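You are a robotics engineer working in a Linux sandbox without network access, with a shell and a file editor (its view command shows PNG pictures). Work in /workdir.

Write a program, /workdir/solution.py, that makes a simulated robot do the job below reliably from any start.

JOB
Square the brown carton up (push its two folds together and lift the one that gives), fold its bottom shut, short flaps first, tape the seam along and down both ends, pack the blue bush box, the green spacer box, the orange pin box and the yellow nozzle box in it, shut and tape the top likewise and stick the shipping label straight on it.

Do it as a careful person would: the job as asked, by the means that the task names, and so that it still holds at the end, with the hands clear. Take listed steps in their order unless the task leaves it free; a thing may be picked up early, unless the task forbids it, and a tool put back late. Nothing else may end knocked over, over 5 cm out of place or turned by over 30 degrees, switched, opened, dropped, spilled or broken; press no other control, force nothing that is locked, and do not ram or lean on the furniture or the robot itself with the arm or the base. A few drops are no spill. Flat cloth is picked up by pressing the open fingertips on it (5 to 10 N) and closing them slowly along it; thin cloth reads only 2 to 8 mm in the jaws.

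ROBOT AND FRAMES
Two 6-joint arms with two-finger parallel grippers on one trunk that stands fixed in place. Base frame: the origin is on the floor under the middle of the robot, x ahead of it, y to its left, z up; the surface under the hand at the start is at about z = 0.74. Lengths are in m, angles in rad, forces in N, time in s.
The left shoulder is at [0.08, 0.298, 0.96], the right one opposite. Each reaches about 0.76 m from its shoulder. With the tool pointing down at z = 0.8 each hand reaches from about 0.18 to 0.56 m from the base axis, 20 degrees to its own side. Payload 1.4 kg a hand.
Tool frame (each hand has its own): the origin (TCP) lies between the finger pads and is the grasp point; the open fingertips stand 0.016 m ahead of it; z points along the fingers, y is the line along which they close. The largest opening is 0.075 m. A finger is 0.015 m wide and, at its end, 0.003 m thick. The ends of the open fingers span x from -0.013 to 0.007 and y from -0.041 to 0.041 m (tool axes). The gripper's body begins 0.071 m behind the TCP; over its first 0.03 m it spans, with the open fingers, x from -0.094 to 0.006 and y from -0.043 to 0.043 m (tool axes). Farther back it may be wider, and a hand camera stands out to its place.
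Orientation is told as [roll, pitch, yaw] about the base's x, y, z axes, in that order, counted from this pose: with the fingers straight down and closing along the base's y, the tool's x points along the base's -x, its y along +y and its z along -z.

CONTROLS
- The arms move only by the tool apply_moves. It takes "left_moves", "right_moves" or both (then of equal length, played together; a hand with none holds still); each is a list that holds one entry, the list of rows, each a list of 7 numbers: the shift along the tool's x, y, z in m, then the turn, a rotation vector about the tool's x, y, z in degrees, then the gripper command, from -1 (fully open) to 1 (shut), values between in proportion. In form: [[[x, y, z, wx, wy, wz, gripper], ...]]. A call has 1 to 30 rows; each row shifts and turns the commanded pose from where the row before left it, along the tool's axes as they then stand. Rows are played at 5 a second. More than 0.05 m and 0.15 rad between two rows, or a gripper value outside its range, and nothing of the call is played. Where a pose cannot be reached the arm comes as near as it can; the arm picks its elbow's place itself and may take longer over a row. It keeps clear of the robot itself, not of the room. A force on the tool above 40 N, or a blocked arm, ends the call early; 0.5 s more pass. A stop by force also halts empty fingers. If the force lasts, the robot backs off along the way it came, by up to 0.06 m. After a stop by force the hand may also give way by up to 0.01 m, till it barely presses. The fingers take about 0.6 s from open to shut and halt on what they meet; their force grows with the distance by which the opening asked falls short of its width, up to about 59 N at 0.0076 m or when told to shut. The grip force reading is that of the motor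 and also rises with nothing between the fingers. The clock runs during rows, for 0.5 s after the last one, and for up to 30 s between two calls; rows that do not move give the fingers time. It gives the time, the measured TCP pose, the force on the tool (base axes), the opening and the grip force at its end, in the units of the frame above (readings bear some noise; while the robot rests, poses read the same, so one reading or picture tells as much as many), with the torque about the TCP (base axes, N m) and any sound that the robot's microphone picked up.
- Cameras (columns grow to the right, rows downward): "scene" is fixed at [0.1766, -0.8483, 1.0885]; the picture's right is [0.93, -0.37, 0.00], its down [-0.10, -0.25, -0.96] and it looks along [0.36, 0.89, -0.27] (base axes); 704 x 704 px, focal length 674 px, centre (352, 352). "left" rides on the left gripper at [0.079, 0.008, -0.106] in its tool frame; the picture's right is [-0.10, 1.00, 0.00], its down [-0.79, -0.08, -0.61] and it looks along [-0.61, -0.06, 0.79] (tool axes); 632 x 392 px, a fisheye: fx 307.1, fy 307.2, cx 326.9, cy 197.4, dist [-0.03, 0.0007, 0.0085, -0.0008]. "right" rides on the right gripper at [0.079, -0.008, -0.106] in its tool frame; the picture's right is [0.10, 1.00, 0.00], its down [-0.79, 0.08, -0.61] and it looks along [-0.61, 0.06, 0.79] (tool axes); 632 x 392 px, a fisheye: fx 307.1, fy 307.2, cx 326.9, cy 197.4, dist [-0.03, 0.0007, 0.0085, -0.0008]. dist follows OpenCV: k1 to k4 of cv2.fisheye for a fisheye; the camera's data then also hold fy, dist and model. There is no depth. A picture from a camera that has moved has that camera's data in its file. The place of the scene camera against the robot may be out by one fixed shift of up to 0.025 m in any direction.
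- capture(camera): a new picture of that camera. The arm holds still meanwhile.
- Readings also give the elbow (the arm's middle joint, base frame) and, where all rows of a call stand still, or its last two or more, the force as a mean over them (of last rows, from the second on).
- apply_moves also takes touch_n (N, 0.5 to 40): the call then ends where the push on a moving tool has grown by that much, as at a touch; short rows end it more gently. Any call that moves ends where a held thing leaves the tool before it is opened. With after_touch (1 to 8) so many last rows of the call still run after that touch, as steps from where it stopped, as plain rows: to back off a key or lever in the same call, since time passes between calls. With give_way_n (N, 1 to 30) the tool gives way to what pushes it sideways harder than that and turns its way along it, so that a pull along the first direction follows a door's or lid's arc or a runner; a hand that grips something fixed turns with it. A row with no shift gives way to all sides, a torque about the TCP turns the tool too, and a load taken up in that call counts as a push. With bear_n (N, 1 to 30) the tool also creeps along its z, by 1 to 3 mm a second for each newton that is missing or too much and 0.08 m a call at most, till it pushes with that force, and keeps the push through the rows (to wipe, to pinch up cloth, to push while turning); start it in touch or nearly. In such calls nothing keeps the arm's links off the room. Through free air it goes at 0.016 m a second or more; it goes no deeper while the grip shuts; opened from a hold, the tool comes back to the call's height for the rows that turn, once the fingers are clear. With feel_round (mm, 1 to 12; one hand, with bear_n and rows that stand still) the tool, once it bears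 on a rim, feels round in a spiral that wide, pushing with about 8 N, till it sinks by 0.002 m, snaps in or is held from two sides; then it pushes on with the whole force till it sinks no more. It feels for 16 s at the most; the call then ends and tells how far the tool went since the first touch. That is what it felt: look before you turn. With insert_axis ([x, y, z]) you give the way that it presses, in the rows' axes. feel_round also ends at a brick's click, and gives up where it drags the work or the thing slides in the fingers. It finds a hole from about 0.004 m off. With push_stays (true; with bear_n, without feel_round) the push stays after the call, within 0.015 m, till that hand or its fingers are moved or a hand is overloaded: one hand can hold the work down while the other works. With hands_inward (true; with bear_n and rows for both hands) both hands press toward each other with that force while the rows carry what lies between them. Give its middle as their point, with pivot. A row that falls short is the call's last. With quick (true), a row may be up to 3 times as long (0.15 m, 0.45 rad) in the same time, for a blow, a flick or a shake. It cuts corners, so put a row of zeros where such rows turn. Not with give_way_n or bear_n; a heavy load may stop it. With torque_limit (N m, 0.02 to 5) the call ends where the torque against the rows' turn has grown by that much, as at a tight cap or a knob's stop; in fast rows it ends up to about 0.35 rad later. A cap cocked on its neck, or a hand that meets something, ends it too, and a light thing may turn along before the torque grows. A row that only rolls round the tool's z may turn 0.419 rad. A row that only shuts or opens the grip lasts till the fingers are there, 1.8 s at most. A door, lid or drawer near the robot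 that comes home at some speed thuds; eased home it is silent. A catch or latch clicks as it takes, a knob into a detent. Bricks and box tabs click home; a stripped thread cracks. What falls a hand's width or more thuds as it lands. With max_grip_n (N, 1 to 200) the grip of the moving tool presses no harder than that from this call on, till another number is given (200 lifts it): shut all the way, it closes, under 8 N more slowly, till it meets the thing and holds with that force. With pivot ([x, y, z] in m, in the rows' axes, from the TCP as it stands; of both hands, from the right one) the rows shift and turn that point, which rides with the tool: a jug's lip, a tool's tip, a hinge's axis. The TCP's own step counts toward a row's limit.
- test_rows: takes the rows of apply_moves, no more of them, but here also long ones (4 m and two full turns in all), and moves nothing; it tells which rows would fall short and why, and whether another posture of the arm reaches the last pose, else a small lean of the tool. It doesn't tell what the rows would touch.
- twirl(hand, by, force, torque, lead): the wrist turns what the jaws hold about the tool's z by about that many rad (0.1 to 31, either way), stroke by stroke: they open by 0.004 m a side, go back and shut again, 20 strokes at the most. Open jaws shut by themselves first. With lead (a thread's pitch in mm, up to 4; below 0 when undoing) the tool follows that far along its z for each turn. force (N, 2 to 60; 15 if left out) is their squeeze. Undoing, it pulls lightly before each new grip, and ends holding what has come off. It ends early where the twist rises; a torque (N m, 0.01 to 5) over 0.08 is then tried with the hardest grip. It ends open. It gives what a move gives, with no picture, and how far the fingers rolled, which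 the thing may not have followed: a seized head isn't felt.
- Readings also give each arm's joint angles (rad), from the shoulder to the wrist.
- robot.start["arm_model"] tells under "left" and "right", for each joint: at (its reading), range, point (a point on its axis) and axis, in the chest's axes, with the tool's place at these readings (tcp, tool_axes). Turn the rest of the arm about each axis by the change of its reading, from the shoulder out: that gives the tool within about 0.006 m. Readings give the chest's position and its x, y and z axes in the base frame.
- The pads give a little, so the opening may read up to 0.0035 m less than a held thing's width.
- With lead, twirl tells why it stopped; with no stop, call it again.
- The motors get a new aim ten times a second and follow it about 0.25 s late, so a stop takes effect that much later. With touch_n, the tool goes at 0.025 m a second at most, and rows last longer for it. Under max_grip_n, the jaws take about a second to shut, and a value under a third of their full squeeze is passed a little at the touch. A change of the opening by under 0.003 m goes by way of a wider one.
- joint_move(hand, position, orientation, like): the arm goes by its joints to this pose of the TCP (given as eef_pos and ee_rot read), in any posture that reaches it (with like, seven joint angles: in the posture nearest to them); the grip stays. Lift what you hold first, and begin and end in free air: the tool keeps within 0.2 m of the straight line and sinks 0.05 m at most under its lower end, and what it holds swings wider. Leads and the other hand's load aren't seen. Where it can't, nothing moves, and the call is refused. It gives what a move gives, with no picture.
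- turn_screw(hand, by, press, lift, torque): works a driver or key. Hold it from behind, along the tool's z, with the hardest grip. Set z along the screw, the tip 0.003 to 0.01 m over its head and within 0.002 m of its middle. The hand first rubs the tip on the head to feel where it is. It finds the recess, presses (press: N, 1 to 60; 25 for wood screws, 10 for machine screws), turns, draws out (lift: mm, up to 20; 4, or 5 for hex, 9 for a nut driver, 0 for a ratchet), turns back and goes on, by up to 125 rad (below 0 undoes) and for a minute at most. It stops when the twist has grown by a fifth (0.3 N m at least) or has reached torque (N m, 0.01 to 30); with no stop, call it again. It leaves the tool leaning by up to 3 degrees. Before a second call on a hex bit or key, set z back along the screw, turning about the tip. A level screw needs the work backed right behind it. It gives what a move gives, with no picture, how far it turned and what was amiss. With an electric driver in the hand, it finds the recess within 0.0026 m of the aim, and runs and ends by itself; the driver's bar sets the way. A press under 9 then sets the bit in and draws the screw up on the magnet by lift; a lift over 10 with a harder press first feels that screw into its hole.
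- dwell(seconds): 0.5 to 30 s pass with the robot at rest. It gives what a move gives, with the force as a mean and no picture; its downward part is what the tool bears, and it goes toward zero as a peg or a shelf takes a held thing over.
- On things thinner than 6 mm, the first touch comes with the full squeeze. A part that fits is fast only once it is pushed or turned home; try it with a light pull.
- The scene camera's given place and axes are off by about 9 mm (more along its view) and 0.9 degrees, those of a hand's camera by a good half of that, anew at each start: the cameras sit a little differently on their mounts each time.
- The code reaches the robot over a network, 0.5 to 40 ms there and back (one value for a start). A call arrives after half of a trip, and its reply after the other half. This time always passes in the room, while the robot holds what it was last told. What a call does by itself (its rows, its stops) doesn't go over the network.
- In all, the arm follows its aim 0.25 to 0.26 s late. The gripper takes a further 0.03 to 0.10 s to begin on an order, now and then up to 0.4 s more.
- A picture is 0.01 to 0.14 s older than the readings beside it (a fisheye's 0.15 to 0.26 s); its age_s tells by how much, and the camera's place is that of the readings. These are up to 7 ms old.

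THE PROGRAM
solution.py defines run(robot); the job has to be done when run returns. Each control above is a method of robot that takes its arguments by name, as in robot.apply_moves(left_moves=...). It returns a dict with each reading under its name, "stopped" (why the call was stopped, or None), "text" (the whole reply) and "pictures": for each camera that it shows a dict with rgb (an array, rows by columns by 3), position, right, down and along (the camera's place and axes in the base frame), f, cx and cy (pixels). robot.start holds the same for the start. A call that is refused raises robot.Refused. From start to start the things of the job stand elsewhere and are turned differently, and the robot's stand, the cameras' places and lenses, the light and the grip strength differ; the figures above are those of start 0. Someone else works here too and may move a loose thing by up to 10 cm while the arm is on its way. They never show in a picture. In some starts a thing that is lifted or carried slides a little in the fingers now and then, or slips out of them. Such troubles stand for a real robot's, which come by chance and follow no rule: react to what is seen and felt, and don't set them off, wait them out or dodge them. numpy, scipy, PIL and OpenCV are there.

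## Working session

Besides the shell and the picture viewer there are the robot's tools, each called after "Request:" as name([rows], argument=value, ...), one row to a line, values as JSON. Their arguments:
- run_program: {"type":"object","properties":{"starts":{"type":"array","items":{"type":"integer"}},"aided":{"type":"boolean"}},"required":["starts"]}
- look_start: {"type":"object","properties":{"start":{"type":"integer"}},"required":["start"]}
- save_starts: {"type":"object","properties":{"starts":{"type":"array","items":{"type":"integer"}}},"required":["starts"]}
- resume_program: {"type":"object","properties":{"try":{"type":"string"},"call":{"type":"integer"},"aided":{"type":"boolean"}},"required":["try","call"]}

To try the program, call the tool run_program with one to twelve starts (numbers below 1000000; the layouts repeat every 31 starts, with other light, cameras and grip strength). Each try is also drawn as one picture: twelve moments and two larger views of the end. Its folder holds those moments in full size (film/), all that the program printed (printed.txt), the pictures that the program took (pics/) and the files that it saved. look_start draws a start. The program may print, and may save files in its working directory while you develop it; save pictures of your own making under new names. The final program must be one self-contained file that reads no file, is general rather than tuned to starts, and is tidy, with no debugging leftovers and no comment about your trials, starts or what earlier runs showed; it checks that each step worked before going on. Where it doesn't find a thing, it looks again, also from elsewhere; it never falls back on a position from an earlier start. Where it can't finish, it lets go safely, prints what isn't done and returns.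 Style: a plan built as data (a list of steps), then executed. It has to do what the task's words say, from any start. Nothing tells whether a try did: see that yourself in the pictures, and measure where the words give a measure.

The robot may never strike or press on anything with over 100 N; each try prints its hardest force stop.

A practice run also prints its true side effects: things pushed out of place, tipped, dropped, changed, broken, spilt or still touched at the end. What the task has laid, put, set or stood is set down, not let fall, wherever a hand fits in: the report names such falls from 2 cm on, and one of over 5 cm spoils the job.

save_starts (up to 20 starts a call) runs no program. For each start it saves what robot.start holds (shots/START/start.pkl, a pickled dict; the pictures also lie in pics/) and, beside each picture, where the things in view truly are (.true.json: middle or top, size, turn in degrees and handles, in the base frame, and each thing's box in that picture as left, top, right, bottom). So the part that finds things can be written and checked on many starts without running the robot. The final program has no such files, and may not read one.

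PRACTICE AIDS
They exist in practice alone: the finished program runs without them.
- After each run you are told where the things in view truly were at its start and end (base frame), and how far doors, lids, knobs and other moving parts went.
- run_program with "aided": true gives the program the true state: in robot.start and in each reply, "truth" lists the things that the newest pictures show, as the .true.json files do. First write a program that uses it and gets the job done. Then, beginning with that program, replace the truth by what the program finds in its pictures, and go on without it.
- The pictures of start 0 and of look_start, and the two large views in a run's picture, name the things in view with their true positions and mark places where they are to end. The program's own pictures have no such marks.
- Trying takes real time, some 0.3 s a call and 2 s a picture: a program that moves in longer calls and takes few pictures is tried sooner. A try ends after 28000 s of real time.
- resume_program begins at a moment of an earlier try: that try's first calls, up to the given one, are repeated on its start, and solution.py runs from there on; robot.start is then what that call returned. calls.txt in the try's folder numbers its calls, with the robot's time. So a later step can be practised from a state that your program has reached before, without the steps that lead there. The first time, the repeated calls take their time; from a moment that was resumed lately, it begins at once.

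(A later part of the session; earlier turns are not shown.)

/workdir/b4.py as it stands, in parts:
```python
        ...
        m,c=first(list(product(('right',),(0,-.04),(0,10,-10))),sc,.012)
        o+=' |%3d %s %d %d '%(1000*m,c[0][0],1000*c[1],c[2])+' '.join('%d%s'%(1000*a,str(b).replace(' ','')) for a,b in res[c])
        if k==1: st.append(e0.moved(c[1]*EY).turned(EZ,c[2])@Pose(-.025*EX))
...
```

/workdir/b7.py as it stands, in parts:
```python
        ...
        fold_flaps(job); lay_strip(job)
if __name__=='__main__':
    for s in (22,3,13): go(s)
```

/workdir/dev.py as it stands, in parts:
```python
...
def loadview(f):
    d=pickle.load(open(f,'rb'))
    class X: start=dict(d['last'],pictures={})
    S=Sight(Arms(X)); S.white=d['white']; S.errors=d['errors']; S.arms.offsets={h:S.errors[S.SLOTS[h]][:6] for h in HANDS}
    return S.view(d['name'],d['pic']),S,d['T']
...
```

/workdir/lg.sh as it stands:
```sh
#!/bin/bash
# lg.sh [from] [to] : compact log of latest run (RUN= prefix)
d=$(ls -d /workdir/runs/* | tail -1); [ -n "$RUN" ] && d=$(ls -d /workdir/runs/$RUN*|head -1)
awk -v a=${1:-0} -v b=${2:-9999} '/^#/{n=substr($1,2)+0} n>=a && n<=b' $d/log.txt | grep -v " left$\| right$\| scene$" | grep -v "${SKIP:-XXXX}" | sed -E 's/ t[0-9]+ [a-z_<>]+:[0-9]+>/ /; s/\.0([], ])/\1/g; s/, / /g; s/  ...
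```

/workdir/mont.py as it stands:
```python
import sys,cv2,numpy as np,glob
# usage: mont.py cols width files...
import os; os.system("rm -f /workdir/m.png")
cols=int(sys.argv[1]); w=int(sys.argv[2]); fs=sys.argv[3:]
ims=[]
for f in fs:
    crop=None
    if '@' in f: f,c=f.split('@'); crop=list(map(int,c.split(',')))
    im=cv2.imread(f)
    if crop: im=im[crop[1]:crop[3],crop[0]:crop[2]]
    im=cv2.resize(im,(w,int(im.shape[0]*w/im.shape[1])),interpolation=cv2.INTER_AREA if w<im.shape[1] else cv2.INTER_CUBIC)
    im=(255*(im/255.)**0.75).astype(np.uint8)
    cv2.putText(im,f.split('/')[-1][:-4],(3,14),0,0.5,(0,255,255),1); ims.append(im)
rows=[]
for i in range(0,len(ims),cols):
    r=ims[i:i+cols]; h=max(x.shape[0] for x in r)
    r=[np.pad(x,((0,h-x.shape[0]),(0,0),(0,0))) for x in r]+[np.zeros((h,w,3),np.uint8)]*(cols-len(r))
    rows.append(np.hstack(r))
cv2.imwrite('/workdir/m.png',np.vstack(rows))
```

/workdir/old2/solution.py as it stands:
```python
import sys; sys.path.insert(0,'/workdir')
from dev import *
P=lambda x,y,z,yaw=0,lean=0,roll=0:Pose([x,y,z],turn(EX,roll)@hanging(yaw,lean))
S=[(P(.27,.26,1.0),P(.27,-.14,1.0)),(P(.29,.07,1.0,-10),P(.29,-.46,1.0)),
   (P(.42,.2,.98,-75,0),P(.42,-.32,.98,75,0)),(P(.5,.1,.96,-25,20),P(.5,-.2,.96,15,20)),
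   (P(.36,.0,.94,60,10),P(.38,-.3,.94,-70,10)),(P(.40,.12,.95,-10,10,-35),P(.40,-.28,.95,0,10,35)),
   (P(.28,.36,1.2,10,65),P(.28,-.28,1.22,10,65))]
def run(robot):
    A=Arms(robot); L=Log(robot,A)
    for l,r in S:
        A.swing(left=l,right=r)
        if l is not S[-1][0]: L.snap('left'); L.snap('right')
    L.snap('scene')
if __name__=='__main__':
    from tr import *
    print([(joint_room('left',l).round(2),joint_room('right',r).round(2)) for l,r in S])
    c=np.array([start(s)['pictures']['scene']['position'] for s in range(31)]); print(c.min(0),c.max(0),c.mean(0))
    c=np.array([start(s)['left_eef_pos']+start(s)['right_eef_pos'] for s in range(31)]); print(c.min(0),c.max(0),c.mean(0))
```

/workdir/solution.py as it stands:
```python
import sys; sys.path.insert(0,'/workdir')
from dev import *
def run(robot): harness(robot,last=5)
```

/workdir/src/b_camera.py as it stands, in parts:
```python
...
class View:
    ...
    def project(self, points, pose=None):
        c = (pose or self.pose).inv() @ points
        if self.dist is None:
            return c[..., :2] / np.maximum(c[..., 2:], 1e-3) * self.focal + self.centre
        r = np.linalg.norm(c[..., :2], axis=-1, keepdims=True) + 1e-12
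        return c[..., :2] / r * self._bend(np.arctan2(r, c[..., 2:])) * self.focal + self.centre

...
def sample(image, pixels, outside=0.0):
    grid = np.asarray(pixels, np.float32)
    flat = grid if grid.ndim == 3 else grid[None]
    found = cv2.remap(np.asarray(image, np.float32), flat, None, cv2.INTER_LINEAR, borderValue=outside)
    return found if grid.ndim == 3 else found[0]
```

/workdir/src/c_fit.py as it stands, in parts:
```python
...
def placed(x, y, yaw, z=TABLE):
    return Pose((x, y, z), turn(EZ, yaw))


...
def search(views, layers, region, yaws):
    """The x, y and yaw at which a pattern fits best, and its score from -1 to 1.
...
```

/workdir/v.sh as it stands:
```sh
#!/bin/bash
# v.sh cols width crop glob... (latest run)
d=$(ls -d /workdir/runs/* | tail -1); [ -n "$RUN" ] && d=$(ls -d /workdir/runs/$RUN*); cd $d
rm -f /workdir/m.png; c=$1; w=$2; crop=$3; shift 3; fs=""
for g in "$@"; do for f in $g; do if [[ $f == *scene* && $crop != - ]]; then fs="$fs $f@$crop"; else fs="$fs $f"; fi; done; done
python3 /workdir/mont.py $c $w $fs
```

```bash
cd /workdir && for d in runs/083* runs/080* runs/07[5-9]*; do [ -f $d/log.txt ] && grep -q "^== 4" $d/log.txt && echo $d $(awk '/^== 4/{p=1} /^== 5/{p=0} p' $d/log.txt | grep -o "rw=[0-9]*" | uniq | tr '\n' ';'); done; RUN=083_start37 W=150 ./lg.sh 250 510 | grep -v ":1[01][0-9] |r" | head -70; grep -n contrast runs/083_start37/log.txt | cut -c1-200
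```

```text
runs/083_start35 rw=88;rw=84;
runs/083_start36 rw=91;rw=90;rw=79;
runs/083_start37 rw=93;rw=92;rw=80;rw=82;
runs/083_start45 rw=91;rw=88;rw=86;rw=85;
runs/083_start46 rw=86;rw=84;rw=83;
runs/083_start53 rw=89;rw=88;rw=82;
runs/083_start55 rw=92;rw=91;rw=85;
runs/083_start57 rw=90;rw=77;
runs/080_start35 rw=89;rw=81;
runs/080_start37 rw=94;rw=78;rw=82;
runs/080_start52 rw=89;rw=86;rw=84;
runs/080_start53 rw=88;rw=84;
runs/076_start13 rw=89;rw=85;
runs/076_start17 rw=89;rw=88;rw=85;rw=84;
runs/076_start21 rw=84;rw=82;
runs/076_start3 rw=87;rw=81;
runs/076_start4 rw=90;rw=80;rw=81;
runs/078_start13 rw=89;rw=75;rw=79;
runs/078_start17 rw=88;rw=87;rw=76;rw=77;rw=78;
runs/078_start22 rw=87;rw=85;rw=82;
runs/078_start3 rw=88;rw=87;rw=84;
runs/078_start4 rw=89;rw=88;rw=86;rw=85;
#250 :134 |l [323 -60 928] F[0 0 11] w74.8 in[396 -131 921] y-31 bbf=87 ftf=5 lbf=92 rw=92
#251 :134 |l [320 -57 926] F[0 2 13] w74.7 in[396 -131 921] y-31 bbf=89 ftf=5 lbf=92 rw=92
#252 :135 |r [341 -171 1003] F[0 1 -2] in[396 -130 921] y-31 bbf=89 ftf=5 lbf=92 rw=92
#253 :78 |r [342 -258 1063] F[-2 1 -3] in[397 -130 921] y-31 bbf=89 ftf=4 lbf=92 rw=92
   fit card [395 -130] [-32 -2 87 92 90 90 0 -0 -1 0] a0.88 n491
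#257 t386 :3 in[397 -130 921] y-31 bbf=89 ftf=4 lbf=92
== 6 tape the bottom
#258 :78 |r [428 -593 856] F[-3 2 0] w50.1 in[397 -130 921] y-31 bbf=89 lbf=92
   fit red [411 -601] [1] a0.93 n96
#260 :73 |r [450 -600 771] F[-2 2 2] w50.1 in[397 -130 921] y-31 bbf=89 lbf=92
#261 :74 |r [450 -599 771] F[1 -2 2] w21.7 in[397 -130 921] y-31 bbf=89 lbf=92
#262 :76 |r [452 -600 783] F[0 0 -6] w21.7 in[397 -130 921] y-31 bbf=89 lbf=92
#263 :87 |r [448 -577 786] F[-4 4 -3] w21.7 in[397 -130 921] y-31 bbf=89 lbf=92
#264 :88 |r [448 -577 770] F[-4 2 1] w21.7 in[397 -130 921] y-31 bbf=89 lbf=92
#265 :89 |r [427 -588 855] F[0 0 -1] w49.8 in[397 -130 921] y-31 bbf=89 lbf=92
#266 :78 |r [444 -570 859] F[2 -4 0] w49.8 in[397 -130 921] y-31 bbf=89 lbf=92
#267 :78 |r [445 -575 858] F[0 1 0] w49.8 in[397 -130 921] y-31 bbf=89 lbf=92
   fit red [415 -591] [32] a0.94 n124
#269 :73 |r [455 -569 772] F[1 0 0] w49.8 in[397 -130 921] y-31 bbf=89 lbf=92
#270 :74 |r [455 -570 770] F[-1 1 0] w21.7 in[397 -130 921] y-31 bbf=89 lbf=92
#271 :76 |r [457 -569 783] F[1 -1 -6] w21.7 in[397 -130 921] y-31 bbf=89 lbf=92
#272 :78 |r [584 -359 1103] F[-2 2 -6] w21.7 in[397 -130 921] y-31 bbf=89 lbf=92
#273 :78 |r [535 -205 1162] F[4 -1 -2] w21.7 in[397 -130 921] y-31 bbf=89 lbf=92
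   fit red [3 0] [-1.15] a0.61 n123
#276 :126 |r [534 -206 1166] F[-2 0 -7] w21.7 in[397 -130 921] y-31 bbf=89 lbf=92
#277 :126 |r [549 -216 1090] F[-4 1 -6] w21.7 in[397 -130 921] y-31 bbf=89 lbf=92
#278 :126 |r [534 -207 1090] F[6 0 -3] w21.7 in[397 -130 921] y-31 bbf=89 lbf=92
#279 :126 |r [525 -201 1090] F[8 -3 -3] w21.7 in[395 -129 922] y-31 lbf=92heard: rip
#280 :126 |r [524 -199 1089] F[7 -4 -2] w21.7 in[395 -129 922] y-31 lbf=92
#281 :126 |r [522 -199 1093] F[3 -2 -5] w21.7 in[392 -127 924] y-31 lbf=92
#282 :126 |r [520 -197 1106] F[9 -3 -2] w21.7 in[388 -126 927] y-31 lbf=92
#283 :126 |r [517 -195 1115] F[5 -2 -6] w21.7 in[386 -125 928] y-31 lbf=92heard: rip
#284 :126 |r [515 -194 1128] F[6 -3 -4] w21.7 in[385 -124 928] y-31 lbf=92
#285 :126 |r [513 -193 1138] F[2 -1 -7] w21.7 in[382 -124 929] y-31 lbf=92heard: rip
#286 :126 |r [533 -206 1143] F[4 -2 -2] w21.7 in[395 -130 921] y-31 lbf=92
#287 :126 |r [507 -189 1165] F[3 -1 -3] w21.7 in[395 -130 921] y-31 lbf=92
   fit red [-1 0] [-0.955] a0.68 n109
#290 :126 |r [477 -172 1162] F[2 -1 -2] w21.7 in[395 -130 921] y-31 ftf=3 lbf=92
#291 :126 |r [478 -173 1146] F[1 0 4] w21.7 in[395 -130 921] y-31 ftf=3 lbf=92heard: rip
#292 :126 |r [478 -170 1146] F[2 0 4] w21.7 in[395 -130 921] y-31 ftf=3 lbf=92
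#293 :126 |r [474 -169 1146] F[2 0 3] w21.7 in[395 -130 921] y-31 ftf=3 lbf=92
#294 :126 |r [458 -160 1147] F[2 0 3] w21.7 in[395 -130 921] y-31 ftf=3 lbf=92
#295 :126 |r [440 -149 1147] F[3 -1 3] w21.7 in[395 -130 921] y-31 ftf=3 lbf=92heard: rip
#296 :126 |r [427 -140 1147] F[2 -1 2] w21.7 in[395 -130 921] y-31 ftf=3 lbf=92
#297 :126 |r [414 -130 1147] F[1 0 2] w21.7 in[395 -130 921] y-31 ftf=3 lbf=92heard: rip
#298 :126 |r [399 -123 1147] F[2 -1 4] w21.7 in[395 -130 921] y-31 ftf=3 lbf=92heard: rip
#299 :145 |l [472 43 974] F[-5 3 -2] in[396 -129 921] y-31 lbf=92 rw=92
#300 :126 |r [379 -111 1147] F[2 -1 2] w21.7 in[396 -129 921] y-31 lbf=92 rw=92heard: rip
#301 :126 |r [358 -97 1145] F[1 0 0] w21.7 in[396 -129 921] y-31 lbf=92 rw=92heard: rip
#302 :126 |r [334 -84 1143] F[1 -2 0] w21.7 in[396 -129 921] y-31 lbf=92 rw=92
#303 :126 |r [312 -70 1140] F[2 0 3] w21.7 in[396 -129 921] y-31 lbf=92 rw=92heard: rip
#304 :126 |r [289 -55 1136] F[2 1 2] w21.7 in[396 -129 921] y-31 lbf=92 rw=92heard: rip
#305 :126 |r [266 -40 1130] F[1 -1 3] w21.7 in[396 -129 921] y-31 lbf=92 rw=92heard: rip
#306 :126 |r [246 -27 1124] F[0 -1 2] w21.7 in[396 -129 921] y-31 lbf=92 rw=92
#307 :126 |r [221 -14 1117] F[0 2 3] w21.7 in[396 -129 921] y-31 lbf=92 rw=92heard: rip
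#308 :126 |r [201 0 1109] F[1 -2 2] w21.7 in[396 -129 921] y-31 lbf=92 rw=92heard: rip
#309 :148 |l [445 -79 962] F[-5 3 -1] in[396 -129 921] y-31 lbf=92 rw=92
#310 :149 |l [443 -79 935] F[-4 4 17] in[396 -129 921] y-31 lbf=92 rw=92
#311 :149 |l [442 -77 934] F[-2 2 18] in[396 -129 921] y-31 lbf=92 rw=92
#312 :126 |r [186 10 1110] F[-1 0 -4] w21.7 in[396 -129 921] y-31 lbf=92 rw=92
#313 :126 |r [159 27 1095] F[0 0 -3] w21.7 in[396 -129 921] y-31 lbf=92 rw=92
#314 :126 |r [153 32 1066] F[-3 1 3] w21.7 in[396 -128 921] y-31 lbf=92 rw=92heard: rip
#315 :126 |r [154 29 1064] F[-2 3 -1] w21.7 in[398 -127 921] y-31 btf=2 lbf=92 rw=92
#316 :126 |r [160 13 1043] F[-7 4 -3] w21.7 in[408 -137 921] y-28 lbf=92 rw=92heard: rip
#317 :126 |r [157 14 1044] F[1 -1 -4] w21.7 in[408 -137 921] y-28 lbf=92 rw=92
#318 :126 |r [166 12 1048] F[-6 2 -6] w21.9 in[411 -138 921] y-27 btf=3 lbf=92 rw=92
#319 :126 |r [158 21 1042] F[0 0 -1] w21.9 in[411 -138 921] y-27 btf=3 lbf=92 rw=92
#320 :126 |r [172 15 1048] F[-9 6 -4] w21.9 in[415 -138 921] y-26 btf=4 lbf=92 rw=92
#321 :126 |r [159 23 1036] F[-1 2 -4] w21.9 in[415 -138 921] y-26 btf=4 lbf=92 rw=92
#322 :126 |r [176 18 1040] F[-8 1 -2] w21.9 in[418 -138 921] y-26 btf=4 lbf=92 rw=92
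399:0.35 0.35 0.33 0.30 0.27 0.25 0.23 0.23 0.22 0.30 0.32 0.32 0.46 0.45 0.19 0.22 0.12 0.06 contrast
491:0.35 0.35 0.33 0.31 0.29 0.26 0.23 0.22 0.21 0.29 0.35 0.35 0.46 0.43 0.14 0.20 0.04 0.01 contrast
583:0.36 0.34 0.32 0.30 0.27 0.24 0.21 0.20 0.19 0.18 0.21 0.31 0.45 0.41 0.41 0.33 0.24 0.12 contrast
923:0.35 0.34 0.32 0.29 0.28 0.26 0.37 0.36 0.36 0.36 0.36 0.37 0.40 0.00 0.17 0.20 0.15 0.15 contrast
1015:0.36 0.34 0.32 0.29 0.27 0.37 0.36 0.36 0.36 0.37 0.37 0.37 0.39 -0.01 0.18 0.19 0.15 0.13 contrast
1107:0.36 0.34 0.32 0.30 0.28 0.25 0.36 0.37 0.35 0.36 0.37 0.38 0.39 0.38 0.31 0.21 0.17 0.13 contrast
```

```bash
cd /workdir && sed -n '385,399p;909,923p' runs/083_start37/log.txt | cut -c1-120; cat src/b_camera.py | sed -n 1,102p
```

```text
#327 t486 lay_strip:150>roll_tape:126 |r [224 -18 1218] F[0 -1 -6] w21.9 c[380 -217 876] t90 in[418 -139 921] y-26.0 bbf
#328 t488 tape_seam:186>lay_strip:151 |l [472 44 972] F[5 -2 1] w0.0 c[377 -218 876] t90 in[414 -140 921] y-25.0 bbf=90 
#329 t495 lay_strip:152>travel:78 |r [494 -277 1068] F[-3 -1 -6] w21.7 c[377 -218 876] t90 in[414 -140 921] y-25.0 bbf=9
#330 t500 lay_strip:152>travel:78 |r [454 -571 824] F[0 0 -2] w21.7 c[377 -218 876] t90 in[414 -140 921] y-25.0 bbf=90 f
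#331 t501 lay_strip:153>lay_gun:87 |r [454 -571 789] F[-3 3 -3] w21.7 c[377 -218 876] t90 in[414 -140 921] y-25.0 bbf=90
#332 t502 lay_strip:153>lay_gun:88 |r [449 -574 769] F[-1 0 1] w21.7 c[377 -218 876] t90 in[414 -140 921] y-25.0 bbf=90 
#333 t505 lay_strip:153>lay_gun:89 |r [443 -575 857] F[1 -2 -1] w49.8 c[377 -218 876] t90 in[414 -140 921] y-25.0 bbf=90
#334 t508 is_taped:173>travel:78 |l [282 15 1002] F[1 -1 -1] w74.5 c[377 -218 876] t90 in[414 -140 921] y-25.0 bbf=90 fb
#335 t515 is_taped:173>travel:78 |r [472 -410 955] F[4 -2 2] w74.8 c[377 -218 876] t90 in[414 -140 921] y-25.0 bbf=90 fb
#336 t516 is_taped:173>travel:78 |r [505 -372 992] F[4 -3 1] w74.8 c[377 -218 876] t90 in[414 -140 921] y-25.0 bbf=90 fb
#337 t516 tape_seam:187>is_taped:174 left
#338 t516 tape_seam:187>is_taped:174 right
#339 t516 tape_seam:187>is_taped:174 scene
   fit card [411 -144] [-27.0, -2.0, 87.0, 90.0, 90.0, 87.0, 0.0, -1.0, -1.0, 1.0] a0.82 n487
0.35 0.35 0.33 0.30 0.27 0.25 0.23 0.23 0.22 0.30 0.32 0.32 0.46 0.45 0.19 0.22 0.12 0.06 contrast
#782 t1173 lay_strip:150>roll_tape:126 |r [222 -31 1142] F[-2 0 -8] w21.7 c[374 -213 792] t90 btf=90 fbf=90 ftf=90 ltf=9
#783 t1176 tape_seam:186>lay_strip:151 |l [468 46 882] F[5 0 -1] w0.0 c[374 -213 792] t90 btf=90 fbf=90 ftf=90 ltf=90 rb
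#784 t1182 lay_strip:152>travel:78 |r [488 -334 985] F[-3 1 -5] w21.7 c[374 -213 792] t90 btf=90 fbf=90 ftf=90 ltf=90 rb
#785 t1186 lay_strip:152>travel:78 |r [419 -591 823] F[0 1 -3] w21.7 c[374 -213 792] t90 btf=90 fbf=90 ftf=90 ltf=90 rbf
#786 t1187 lay_strip:153>lay_gun:87 |r [421 -591 788] F[0 -1 -4] w21.7 c[374 -213 792] t90 btf=90 fbf=90 ftf=90 ltf=90 r
#787 t1189 lay_strip:153>lay_gun:88 |r [417 -591 770] F[-2 3 1] w21.7 c[374 -213 792] t90 btf=90 fbf=90 ftf=90 ltf=90 rb
#788 t1191 lay_strip:153>lay_gun:89 |r [411 -592 859] F[0 0 -1] w49.8 c[374 -213 792] t90 btf=90 fbf=90 ftf=90 ltf=90 rb
#789 t1194 is_taped:173>travel:78 |l [278 2 915] F[2 -2 1] w74.7 c[374 -213 792] t90 btf=90 fbf=90 ftf=90 ltf=90 rbf=90 
#790 t1200 is_taped:173>travel:78 |r [488 -416 887] F[0 -1 0] w74.8 c[374 -213 792] t90 btf=90 fbf=90 ftf=90 ltf=90 rbf=
#791 t1202 is_taped:173>travel:78 |r [532 -369 906] F[-5 2 -1] w74.8 c[374 -213 792] t90 btf=90 fbf=90 ftf=90 ltf=90 rbf
#792 t1202 tape_seam:187>is_taped:174 left
#793 t1202 tape_seam:187>is_taped:174 right
#794 t1202 tape_seam:187>is_taped:174 scene
   fit card [411 -142] [-27.0, 0.0, 90.0, 86.0, 90.0, 87.0, 90.0, 89.0, 90.0, 88.0] a0.84 n555
0.35 0.34 0.32 0.29 0.28 0.26 0.37 0.36 0.36 0.36 0.36 0.37 0.40 0.00 0.17 0.20 0.15 0.15 contrast


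# Sector of hue (degrees) and range of saturation, both after white balance.
COLOURS = {"card": (23, 45, 0.17, 1), "tape": (24, 40, 0.56, 1), "orange": (12, 27, 0.45, 1),
           "yellow": (42, 62, 0.4, 1), "green": (115, 160, 0.3, 1), "blue": (208, 236, 0.33, 1),
           "red": (-14, 9, 0.4, 1)}


def white_of(rgb):
    """The colour of the brightest neutral surfaces."""
    pixels = rgb.reshape(-1, 3)[::3].astype(float)
    low, high = pixels.min(1), pixels.max(1)
    neutral = (high < 250) & (low > 0.75 * high)
    return np.median(pixels[neutral & (low >= np.percentile(low[neutral], 90))], axis=0)


class View:
    """One picture with its camera model; `pose` maps camera axes (right, down, along) to the base."""

    def __init__(self, picture, white=None):
        self.rgb = np.asarray(picture["rgb"])
        axes = np.column_stack([picture["right"], picture["down"], picture["along"]])
        self.pose = Pose(picture["position"], Rotation.from_matrix(axes).as_matrix())
        self.focal = vec(picture["f"], picture.get("fy", picture["f"]))
        self.centre = vec(picture["cx"], picture["cy"]) - 0.5
        self.dist = picture.get("dist")
        self.white = white_of(self.rgb) if white is None else white
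        self.image = cv2.GaussianBlur((self.rgb / self.white).astype(np.float32), (0, 0), 0.7)
        self.hue, self.saturation, self.value = cv2.split(cv2.cvtColor(self.image, cv2.COLOR_RGB2HSV))
        self.hidden = ~self.inside(np.indices(self.hue.shape)[::-1].transpose(1, 2, 0))

    def _bend(self, theta):
        return theta * (1 + sum(k * theta ** (2 * i + 2) for i, k in enumerate(self.dist)))

    def project(self, points, pose=None):
        c = (pose or self.pose).inv() @ points
        if self.dist is None:
            return c[..., :2] / np.maximum(c[..., 2:], 1e-3) * self.focal + self.centre
        r = np.linalg.norm(c[..., :2], axis=-1, keepdims=True) + 1e-12
        return c[..., :2] / r * self._bend(np.arctan2(r, c[..., 2:])) * self.focal + self.centre

    def rays(self, pixels):
        m = (np.asarray(pixels, float) - self.centre) / self.focal
        r = np.linalg.norm(m, axis=-1, keepdims=True) + 1e-12
        theta = np.arctan(r)
        if self.dist is not None:
            theta = r.copy()
            for _ in range(6):
                theta += r - self._bend(theta)
        return np.concatenate([m / r * np.sin(theta), np.cos(theta)], -1) @ self.pose.R.T

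    def on_level(self, pixels, z):
        d = self.rays(pixels)
        return self.pose.p + d * (z - self.pose.p[2]) / np.minimum(d[..., 2:], -1e-3)

    def inside(self, pixels, margin=2):
        h, w = self.rgb.shape[:2]
        ok = np.all((pixels >= margin) & (pixels <= vec(w - 1 - margin, h - 1 - margin)), -1)
        if self.dist is not None:
            ok &= np.linalg.norm(pixels - self.centre, axis=-1) < 1.03 * self.focal[0]
        return ok

    def mask(self, colour):
        if colour == "white":
            return (self.saturation < 0.17) & (self.value > 0.42)
        if colour == "dark":
            return (self.saturation < 0.35) & (self.value < 0.42)
        first, last, least, most = COLOURS[colour]
        return (((self.hue - first) % 360 < last - first) & (self.saturation > least)
                & (self.saturation <= most) & (self.saturation * self.value > 0.045))

    def solid(self, colour):
        """The colour's mask with print, slits and specks closed."""
        return cv2.morphologyEx(self.mask(colour).astype(np.uint8), cv2.MORPH_CLOSE, np.ones((3, 3), np.uint8))

    def hide(self, balls):
        """Mark what the balls cover, and dark pixels next to it, as not to be seen."""
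        cover = np.zeros(self.hue.shape, np.uint8)
        angles = np.linspace(0, 2 * np.pi, 12, endpoint=False)[:, None]
        for *centre, radius in balls:
            ray = vec(*centre) - self.pose.p
            if np.linalg.norm(ray) > 1.3 * radius and unit(ray) @ self.pose.R[:, 2] > 0.25:
                a = unit(np.cross(ray, self.pose.R[:, 0]))
                rim = centre + radius * (np.cos(angles) * a + np.sin(angles) * np.cross(unit(ray), a))
                cv2.fillPoly(cover, [np.round(self.project(rim)).astype(np.int32)], 1)
        near = cv2.dilate(cover, np.ones((41, 41), np.uint8)) > 0
        self.hidden |= (cover > 0) | (near & self.mask("dark") & ~self.mask("card"))

    def paint(self, polygons):
        """The pixels that the polygons cover."""
        cover = np.zeros(self.hue.shape, np.uint8)
        for corners in polygons:
            rim = np.linspace(corners, np.roll(corners, -1, 0), 6, endpoint=False, axis=1).reshape(-1, 3)
            cv2.fillPoly(cover, [np.round(np.clip(self.project(rim), -3000, 3000) * 8).astype(np.int32)], 1, shift=3)
        return cover > 0


def sample(image, pixels, outside=0.0):
    grid = np.asarray(pixels, np.float32)
    flat = grid if grid.ndim == 3 else grid[None]
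    found = cv2.remap(np.asarray(image, np.float32), flat, None, cv2.INTER_LINEAR, borderValue=outside)
    return found if grid.ndim == 3 else found[0]
```

```bash
cd /workdir && RUN=083_start37 ./v.sh 2 760 - o338_right.png o792_left.png o337_left.png o793_right.png
```

```text
(no output)
```

View /workdir/m.png

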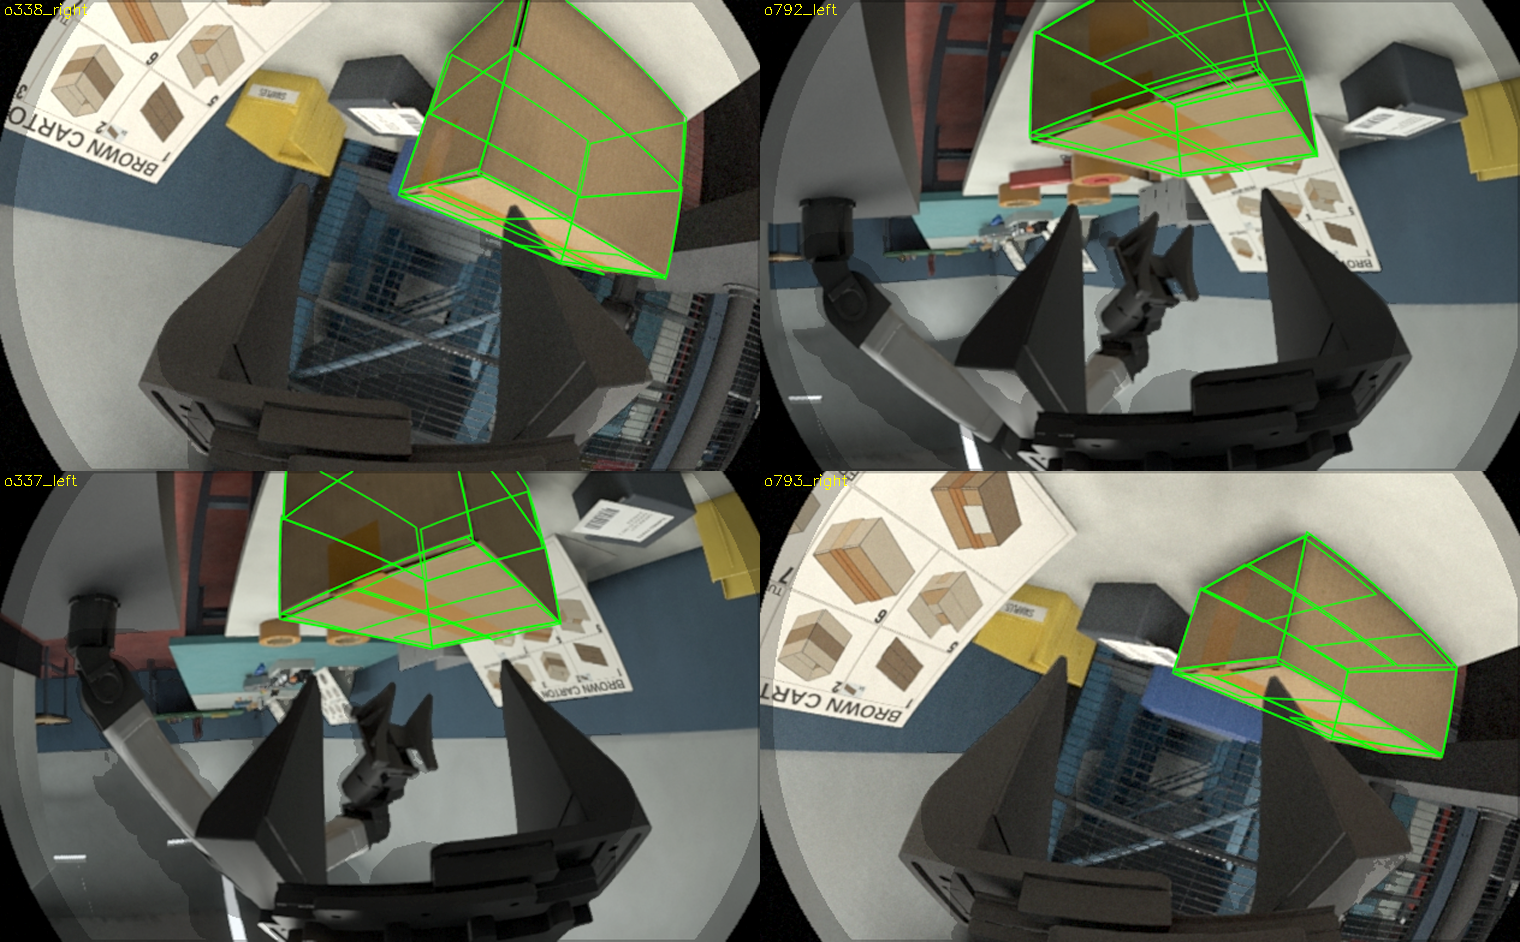

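```bash
cd /workdir && cat > tz.py <<'E'
import sys
from dev import *
def crop(run,call,K,end,s=5):
    v,S,T=loadview(glob.glob('runs/%s*/v%03d.pkl'%(run,call))[0])
    y,z=np.meshgrid(np.arange(-.1,.1,.0005),np.arange(.02,-.11,-.0005))
    P=K@np.dstack([np.full_like(y,end*HALF_LONG),y,z]); im=sample(v.rgb,v.project(P)); im=np.clip(im*130/np.median(im[...,0]),0,255).astype(np.uint8)[...,::-1].copy()
    for zz in(-.008,-.023,-.038):
        for yy in(-0.05, -0.04, 0.04, 0.05, -0.012, -0.004, 0.004, 0.012): cv2.circle(im,(int((yy+.1)*2000),int((.02-zz)*2000)),1,(0,255,0))
    cv2.putText(im,'%s %d %d'%(run[-2:],call,end),(3,12),0,.45,(0,255,255)); return im
if __name__=='__main__':
    B=TABLE+HALF_TUBE+HINGE; U=TABLE+HALF_SHUT+HINGE
    import re
    ims=[]
    for run in sys.argv[1:]:
        L=open(glob.glob('runs/%s*/log.txt'%run)[0]).read().split('\n'); top=False
        for i,l in enumerate(L):
            if l.startswith('== 14'): top=True
            if l.endswith('contrast'):
                f=[x for x in L[:i] if 'fit card' in x][-1]; n=[float(x) for x in re.findall(r'-?[\d.]+',f)[:3]]; c=int([x for x in L[:i] if x.endswith(' left')][-1].split()[0][1:])
                K=placed(n[0]/1000,n[1]/1000,n[2],U if top else B); ims+=[crop(run,c,K,-1),crop(run,c+1,K,1)]
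    while len(ims)%4: ims.append(ims[0]*0)
    cv2.imwrite('m.png',np.vstack([np.hstack(ims[i:i+4]) for i in range(0,len(ims),4)]))
E
python3 tz.py 083_start37 083_start35 083_start45
```

```text
(no output)
```

View /workdir/m.png

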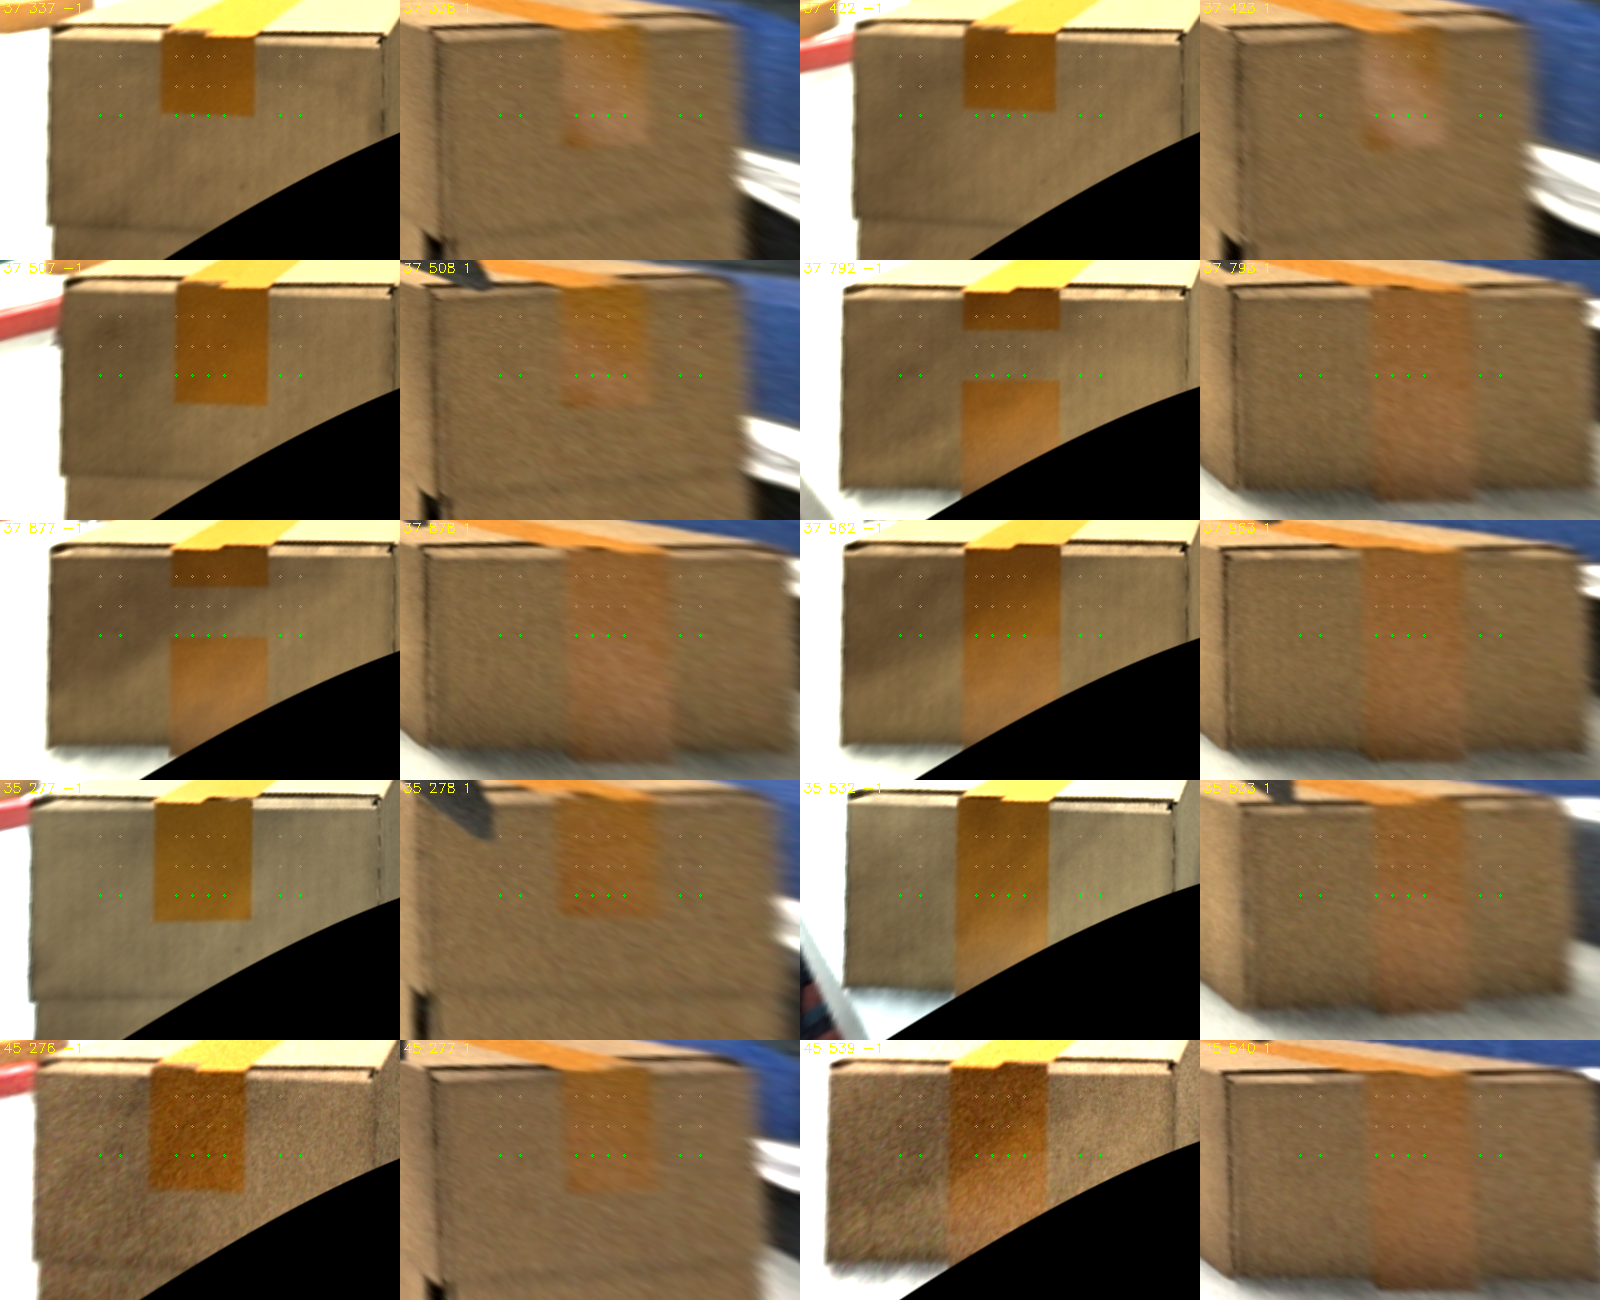

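```bash
cd /workdir && f(){ RUN=$1 W=250 ./lg.sh $2 $3 | sed -E 's/ [a-z]+f=-?[0-9]+//g; s/ rw=[0-9]+//; s/ w21.[0-9]//; s/ :126 \|r//'; echo; }; sed -i 's/ s\/ c\\\[\[-0-9 \]\*\\\] t90\/\/;//' lg.sh; f 083_start37 762 781; f 083_start37 932 951; f 083_start35 502 521
```

```text
#762 [218 -27 1041] F[0 2 1] c[366 -206 792] t90heard: rip
#763 [195 -14 1032] F[1 -2 2] c[366 -206 792] t90heard: rip
#764 :148 |l [451 -78 873] F[-4 4 -1] c[366 -206 792] t90
#765 :149 |l [449 -76 850] F[-4 5 22] c[366 -206 792] t90heard: rip
#766 :149 |l [448 -75 849] F[-3 4 22] c[366 -206 792] t90
#767 [180 -4 1034] F[1 -2 -5] c[366 -206 792] t90
#768 [149 10 1016] F[0 0 -3] c[366 -206 792] t90
#769 [143 12 986] F[-3 -1 1] c[366 -206 792] t90heard: rip
#770 [143 11 985] F[-8 1 5] c[366 -206 792] t90
#771 [147 0 981] F[-12 6 2] c[374 -213 792] t90
#772 [145 -1 972] F[0 3 -6] c[374 -213 792] t90
#773 [147 -9 968] F[-9 4 -2] c[374 -213 792] t90
#774 [148 -2 967] F[-1 1 -6] c[374 -213 792] t90
#775 [150 -3 966] F[-8 4 -5] c[374 -213 792] t90
#776 [149 4 960] F[1 -2 -2] c[374 -213 792] t90
#777 [152 1 960] F[-8 2 -1] c[374 -213 792] t90
#778 [149 4 953] F[0 0 -6] c[374 -213 792] t90
#779 [152 2 953] F[-7 4 -4] c[374 -213 792] t90
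#780 [148 8 957] F[0 0 -7] c[374 -213 792] t90
#781 [209 -22 1045] F[0 0 -5] c[374 -213 792] t90

#932 [234 -52 1039] F[1 -1 1] c[390 -223 792] t90heard: rip
#933 [208 -42 1032] F[0 2 2] c[390 -223 792] t90heard: rip
#934 :148 |l [469 -90 873] F[-6 5 0] c[390 -223 792] t90
#935 :149 |l [466 -90 849] F[-4 5 22] c[390 -223 792] t90
#936 :149 |l [465 -88 848] F[-2 4 21] c[390 -223 792] t90
#937 [196 -34 1033] F[-1 -1 -3] c[390 -223 792] t90
#938 [164 -23 1014] F[0 -1 -2] c[390 -223 792] t90
#939 [157 -18 984] F[-2 0 2] c[390 -223 792] t90heard: rip
#940 [158 -18 983] F[-8 3 4] c[390 -223 792] t90
#941 [165 -21 983] F[-7 6 2] c[394 -227 792] t90
#942 [162 -25 969] F[0 0 -1] c[394 -227 792] t90
#943 [162 -26 960] F[-8 2 -3] c[394 -227 792] t90
#944 [168 -21 961] F[-3 0 -3] c[394 -227 792] t90
#945 [169 -18 957] F[-7 1 0] c[394 -227 792] t90heard: rip
#946 [170 -16 960] F[0 0 -4] c[394 -227 792] t90
#947 [173 -15 957] F[-6 1 0] c[394 -227 792] t90
#948 [171 -15 956] F[0 -2 -4] c[394 -227 792] t90
#949 [174 -16 954] F[-10 1 0] c[394 -227 792] t90
#950 [173 -19 955] F[0 -2 -3] c[394 -227 792] t90
#951 [232 -39 1037] F[-1 0 -5] c[394 -227 792] t90

#502 [228 -19 1021] F[2 0 3] c[366 -201 792] t90heard: rip
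#503 [203 -7 1014] F[1 -2 3] c[366 -201 792] t90
#504 :148 |l [456 -81 882] F[4 -3 0] c[366 -201 792] t90
#505 :149 |l [454 -80 858] F[-5 5 19] c[366 -201 792] t90
#506 :149 |l [453 -78 857] F[-1 4 21] c[366 -201 792] t90
#507 [187 3 1023] F[0 -2 -4] c[366 -201 792] t90
#508 [159 18 1006] F[0 -3 -3] c[366 -201 792] t90
#509 [154 22 970] F[1 -1 -2] c[366 -201 792] t90
#510 [159 18 965] F[-2 -1 -2] c[366 -201 792] t90
#511 [166 12 965] F[-5 3 -4] c[366 -201 792] t90heard: rip
#512 [159 17 970] F[1 -2 -2] c[366 -201 792] t90
#513 [172 14 967] F[-6 2 -3] c[366 -201 792] t90
#514 [159 17 957] F[-1 2 -5] c[366 -201 792] t90
#515 [171 13 956] F[-9 3 -3] c[366 -201 792] t90heard: rip
#516 [160 17 949] F[0 -1 -5] c[366 -201 792] t90
#517 [170 11 948] F[-7 4 -6] c[366 -201 792] t90
#518 [158 18 939] F[1 -2 -2] c[366 -201 792] t90
#519 [169 11 938] F[-7 1 0] c[366 -201 792] t90heard: rip
#520 [156 19 942] F[0 -2 -3] c[366 -201 792] t90
#521 [216 -14 1030] F[1 1 -4] c[366 -201 792] t90
```

```bash
cd /workdir && grep -h "snap" runs/083_start3[57]/log.txt | cut -c1-70; grep -h "^#\(769\|509\|314\|939\) " runs/083_start3[57]/log.txt | cut -c1-90; cat > t.py <<'E'
from dev import *
for run in sorted(glob.glob('runs/083*'))+sorted(glob.glob('runs/080*')):
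    L=[l for l in open(run+'/log.txt') if 'lay_strip:1' in l and 'roll_tape' in l]
    import re,itertools
    for k,g in itertools.groupby(L,lambda l:l.split()[2]):
        g=list(g)
        if len(g)==16: print(run[5:],g[0].split()[0],' '.join(re.search(r'F\[.*?\]',l)[0][1:] for l in g[:7]))
E
python3 t.py
```

```text
#267 t407 lay_strip:150>roll_tape:126 |r [227 -26 1210] F[-1 0 -7] w21
#522 t825 lay_strip:150>roll_tape:126 |r [232 -24 1129] F[-2 -1 -6] w2
#327 t486 lay_strip:150>roll_tape:126 |r [224 -18 1218] F[0 -1 -6] w21
#412 t611 lay_strip:150>roll_tape:126 |r [234 -39 1216] F[0 1 -3] w21.
#497 t734 lay_strip:150>roll_tape:126 |r [239 -67 1216] F[-1 0 -6] w21
#782 t1173 lay_strip:150>roll_tape:126 |r [222 -31 1142] F[-2 0 -8] w2
#869 t1304 lay_strip:152>travel:78 |r [489 -345 951] F[-5 1 -6] w21.7 
#952 t1416 lay_strip:150>roll_tape:126 |r [240 -55 1138] F[-1 -1 -6] w
#314 t539 tip_over:302>look_round:43 left
#509 t808 lay_strip:150>roll_tape:126 |r [154 22 970] F[1 -1 -2] w21.9 c[366 -201 792] t90
#314 t469 lay_strip:150>roll_tape:126 |r [153 32 1066] F[-3 1 3] w21.7 c[351 -202 876] t90
#509 t764 tape_seam:187>is_taped:174 scene
#769 t1157 lay_strip:150>roll_tape:126 |r [143 12 986] F[-3 -1 1] w21.7 c[366 -206 792] t9
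#939 t1400 lay_strip:150>roll_tape:126 |r [157 -18 984] F[-2 0 2] w21.7 c[390 -223 792] t9
083_start35 #252 [0 -2 -5] [2 -2 -6] [1 -2 -6] [-2 2 -4] [-6 3 0] [0 -1 -4] [-6 3 -4]
083_start35 #507 [0 -2 -4] [0 -3 -3] [1 -1 -2] [-2 -1 -2] [-5 3 -4] [1 -2 -2] [-6 2 -3]
083_start36 #248 [1 -1 -6] [1 0 -2] [1 0 -4] [-1 3 -3] [-8 3 -3] [1 -3 -5] [-8 2 -1]
083_start37 #312 [-1 0 -4] [0 0 -3] [-3 1 3] [-2 3 -1] [-7 4 -3] [1 -1 -4] [-6 2 -6]
083_start37 #397 [0 0 -3] [0 1 -3] [-6 0 2] [-10 3 6] [-11 5 6] [1 1 0] [-13 4 8]
083_start37 #482 [0 0 -6] [1 2 -1] [-2 0 2] [-2 2 -2] [-4 2 0] [0 1 -7] [-8 -1 -5]
083_start37 #767 [1 -2 -5] [0 0 -3] [-3 -1 1] [-8 1 5] [-12 6 2] [0 3 -6] [-9 4 -2]
083_start37 #852 [0 -2 -4] [0 -1 -2] [-3 0 0] [-9 4 4] [-10 6 3] [-1 2 -2] [-6 2 6]
083_start37 #937 [-1 -1 -3] [0 -1 -2] [-2 0 2] [-8 3 4] [-7 6 2] [0 0 -1] [-8 2 -3]
083_start45 #251 [1 0 -6] [1 0 -3] [0 0 -2] [-2 2 -2] [-6 4 -2] [0 1 -6] [-8 4 -3]
083_start45 #514 [1 -2 -5] [0 -1 -2] [1 0 0] [-2 2 -4] [-8 2 1] [0 1 -4] [-4 5 -4]
083_start46 #344 [0 -1 -3] [1 -2 -4] [0 -1 -2] [-1 1 -4] [-2 4 -3] [1 1 -6] [-6 4 -2]
083_start46 #616 [0 -2 -5] [0 -2 -4] [0 0 -2] [-1 2 -5] [0 1 -5] [0 -1 -4] [-7 5 -3]
083_start53 #275 [1 2 -2] [0 0 -4] [1 0 -2] [0 -2 -5] [-5 2 -2] [0 0 -6] [-7 3 -2]
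083_start53 #538 [1 -2 -6] [0 2 -3] [1 0 -3] [-1 1 -2] [-6 2 -6] [0 0 -8] [-10 -2 0]
080_start35 #246 [1 0 -4] [0 -1 -3] [-1 2 -3] [-1 1 -4] [-6 2 -1] [1 -1 -5] [-7 3 0]
080_start35 #501 [-2 1 -2] [1 -1 -2] [0 1 -3] [-1 1 -2] [-6 2 -5] [1 0 -6] [-7 1 0]
080_start37 #250 [0 1 -5] [5 0 1] [4 -1 5] [4 -1 5] [0 -2 0] [4 -3 0] [1 -1 -1]
080_start52 #254 [1 -1 -5] [-1 -1 -3] [1 0 -2] [-3 3 -3] [0 0 -4] [-1 3 -4] [-7 3 -2]
080_start52 #510 [1 -3 -5] [0 0 -1] [1 0 -2] [0 1 -1] [-4 2 -7] [1 3 -6] [-7 4 -2]
080_start53 #269 [1 1 -4] [0 -1 -1] [-1 2 -3] [0 3 -4] [-4 3 -2] [0 0 -7] [-8 4 0]
080_start53 #345 [0 -2 -4] [1 3 -3] [0 0 -3] [-1 2 -4] [-7 1 -3] [0 -1 -5] [-7 3 -1]
080_start53 #421 [0 -2 -6] [1 -2 -6] [0 -1 -3] [-1 0 -3] [-4 2 -6] [0 -4 -5] [-8 2 -1]
```

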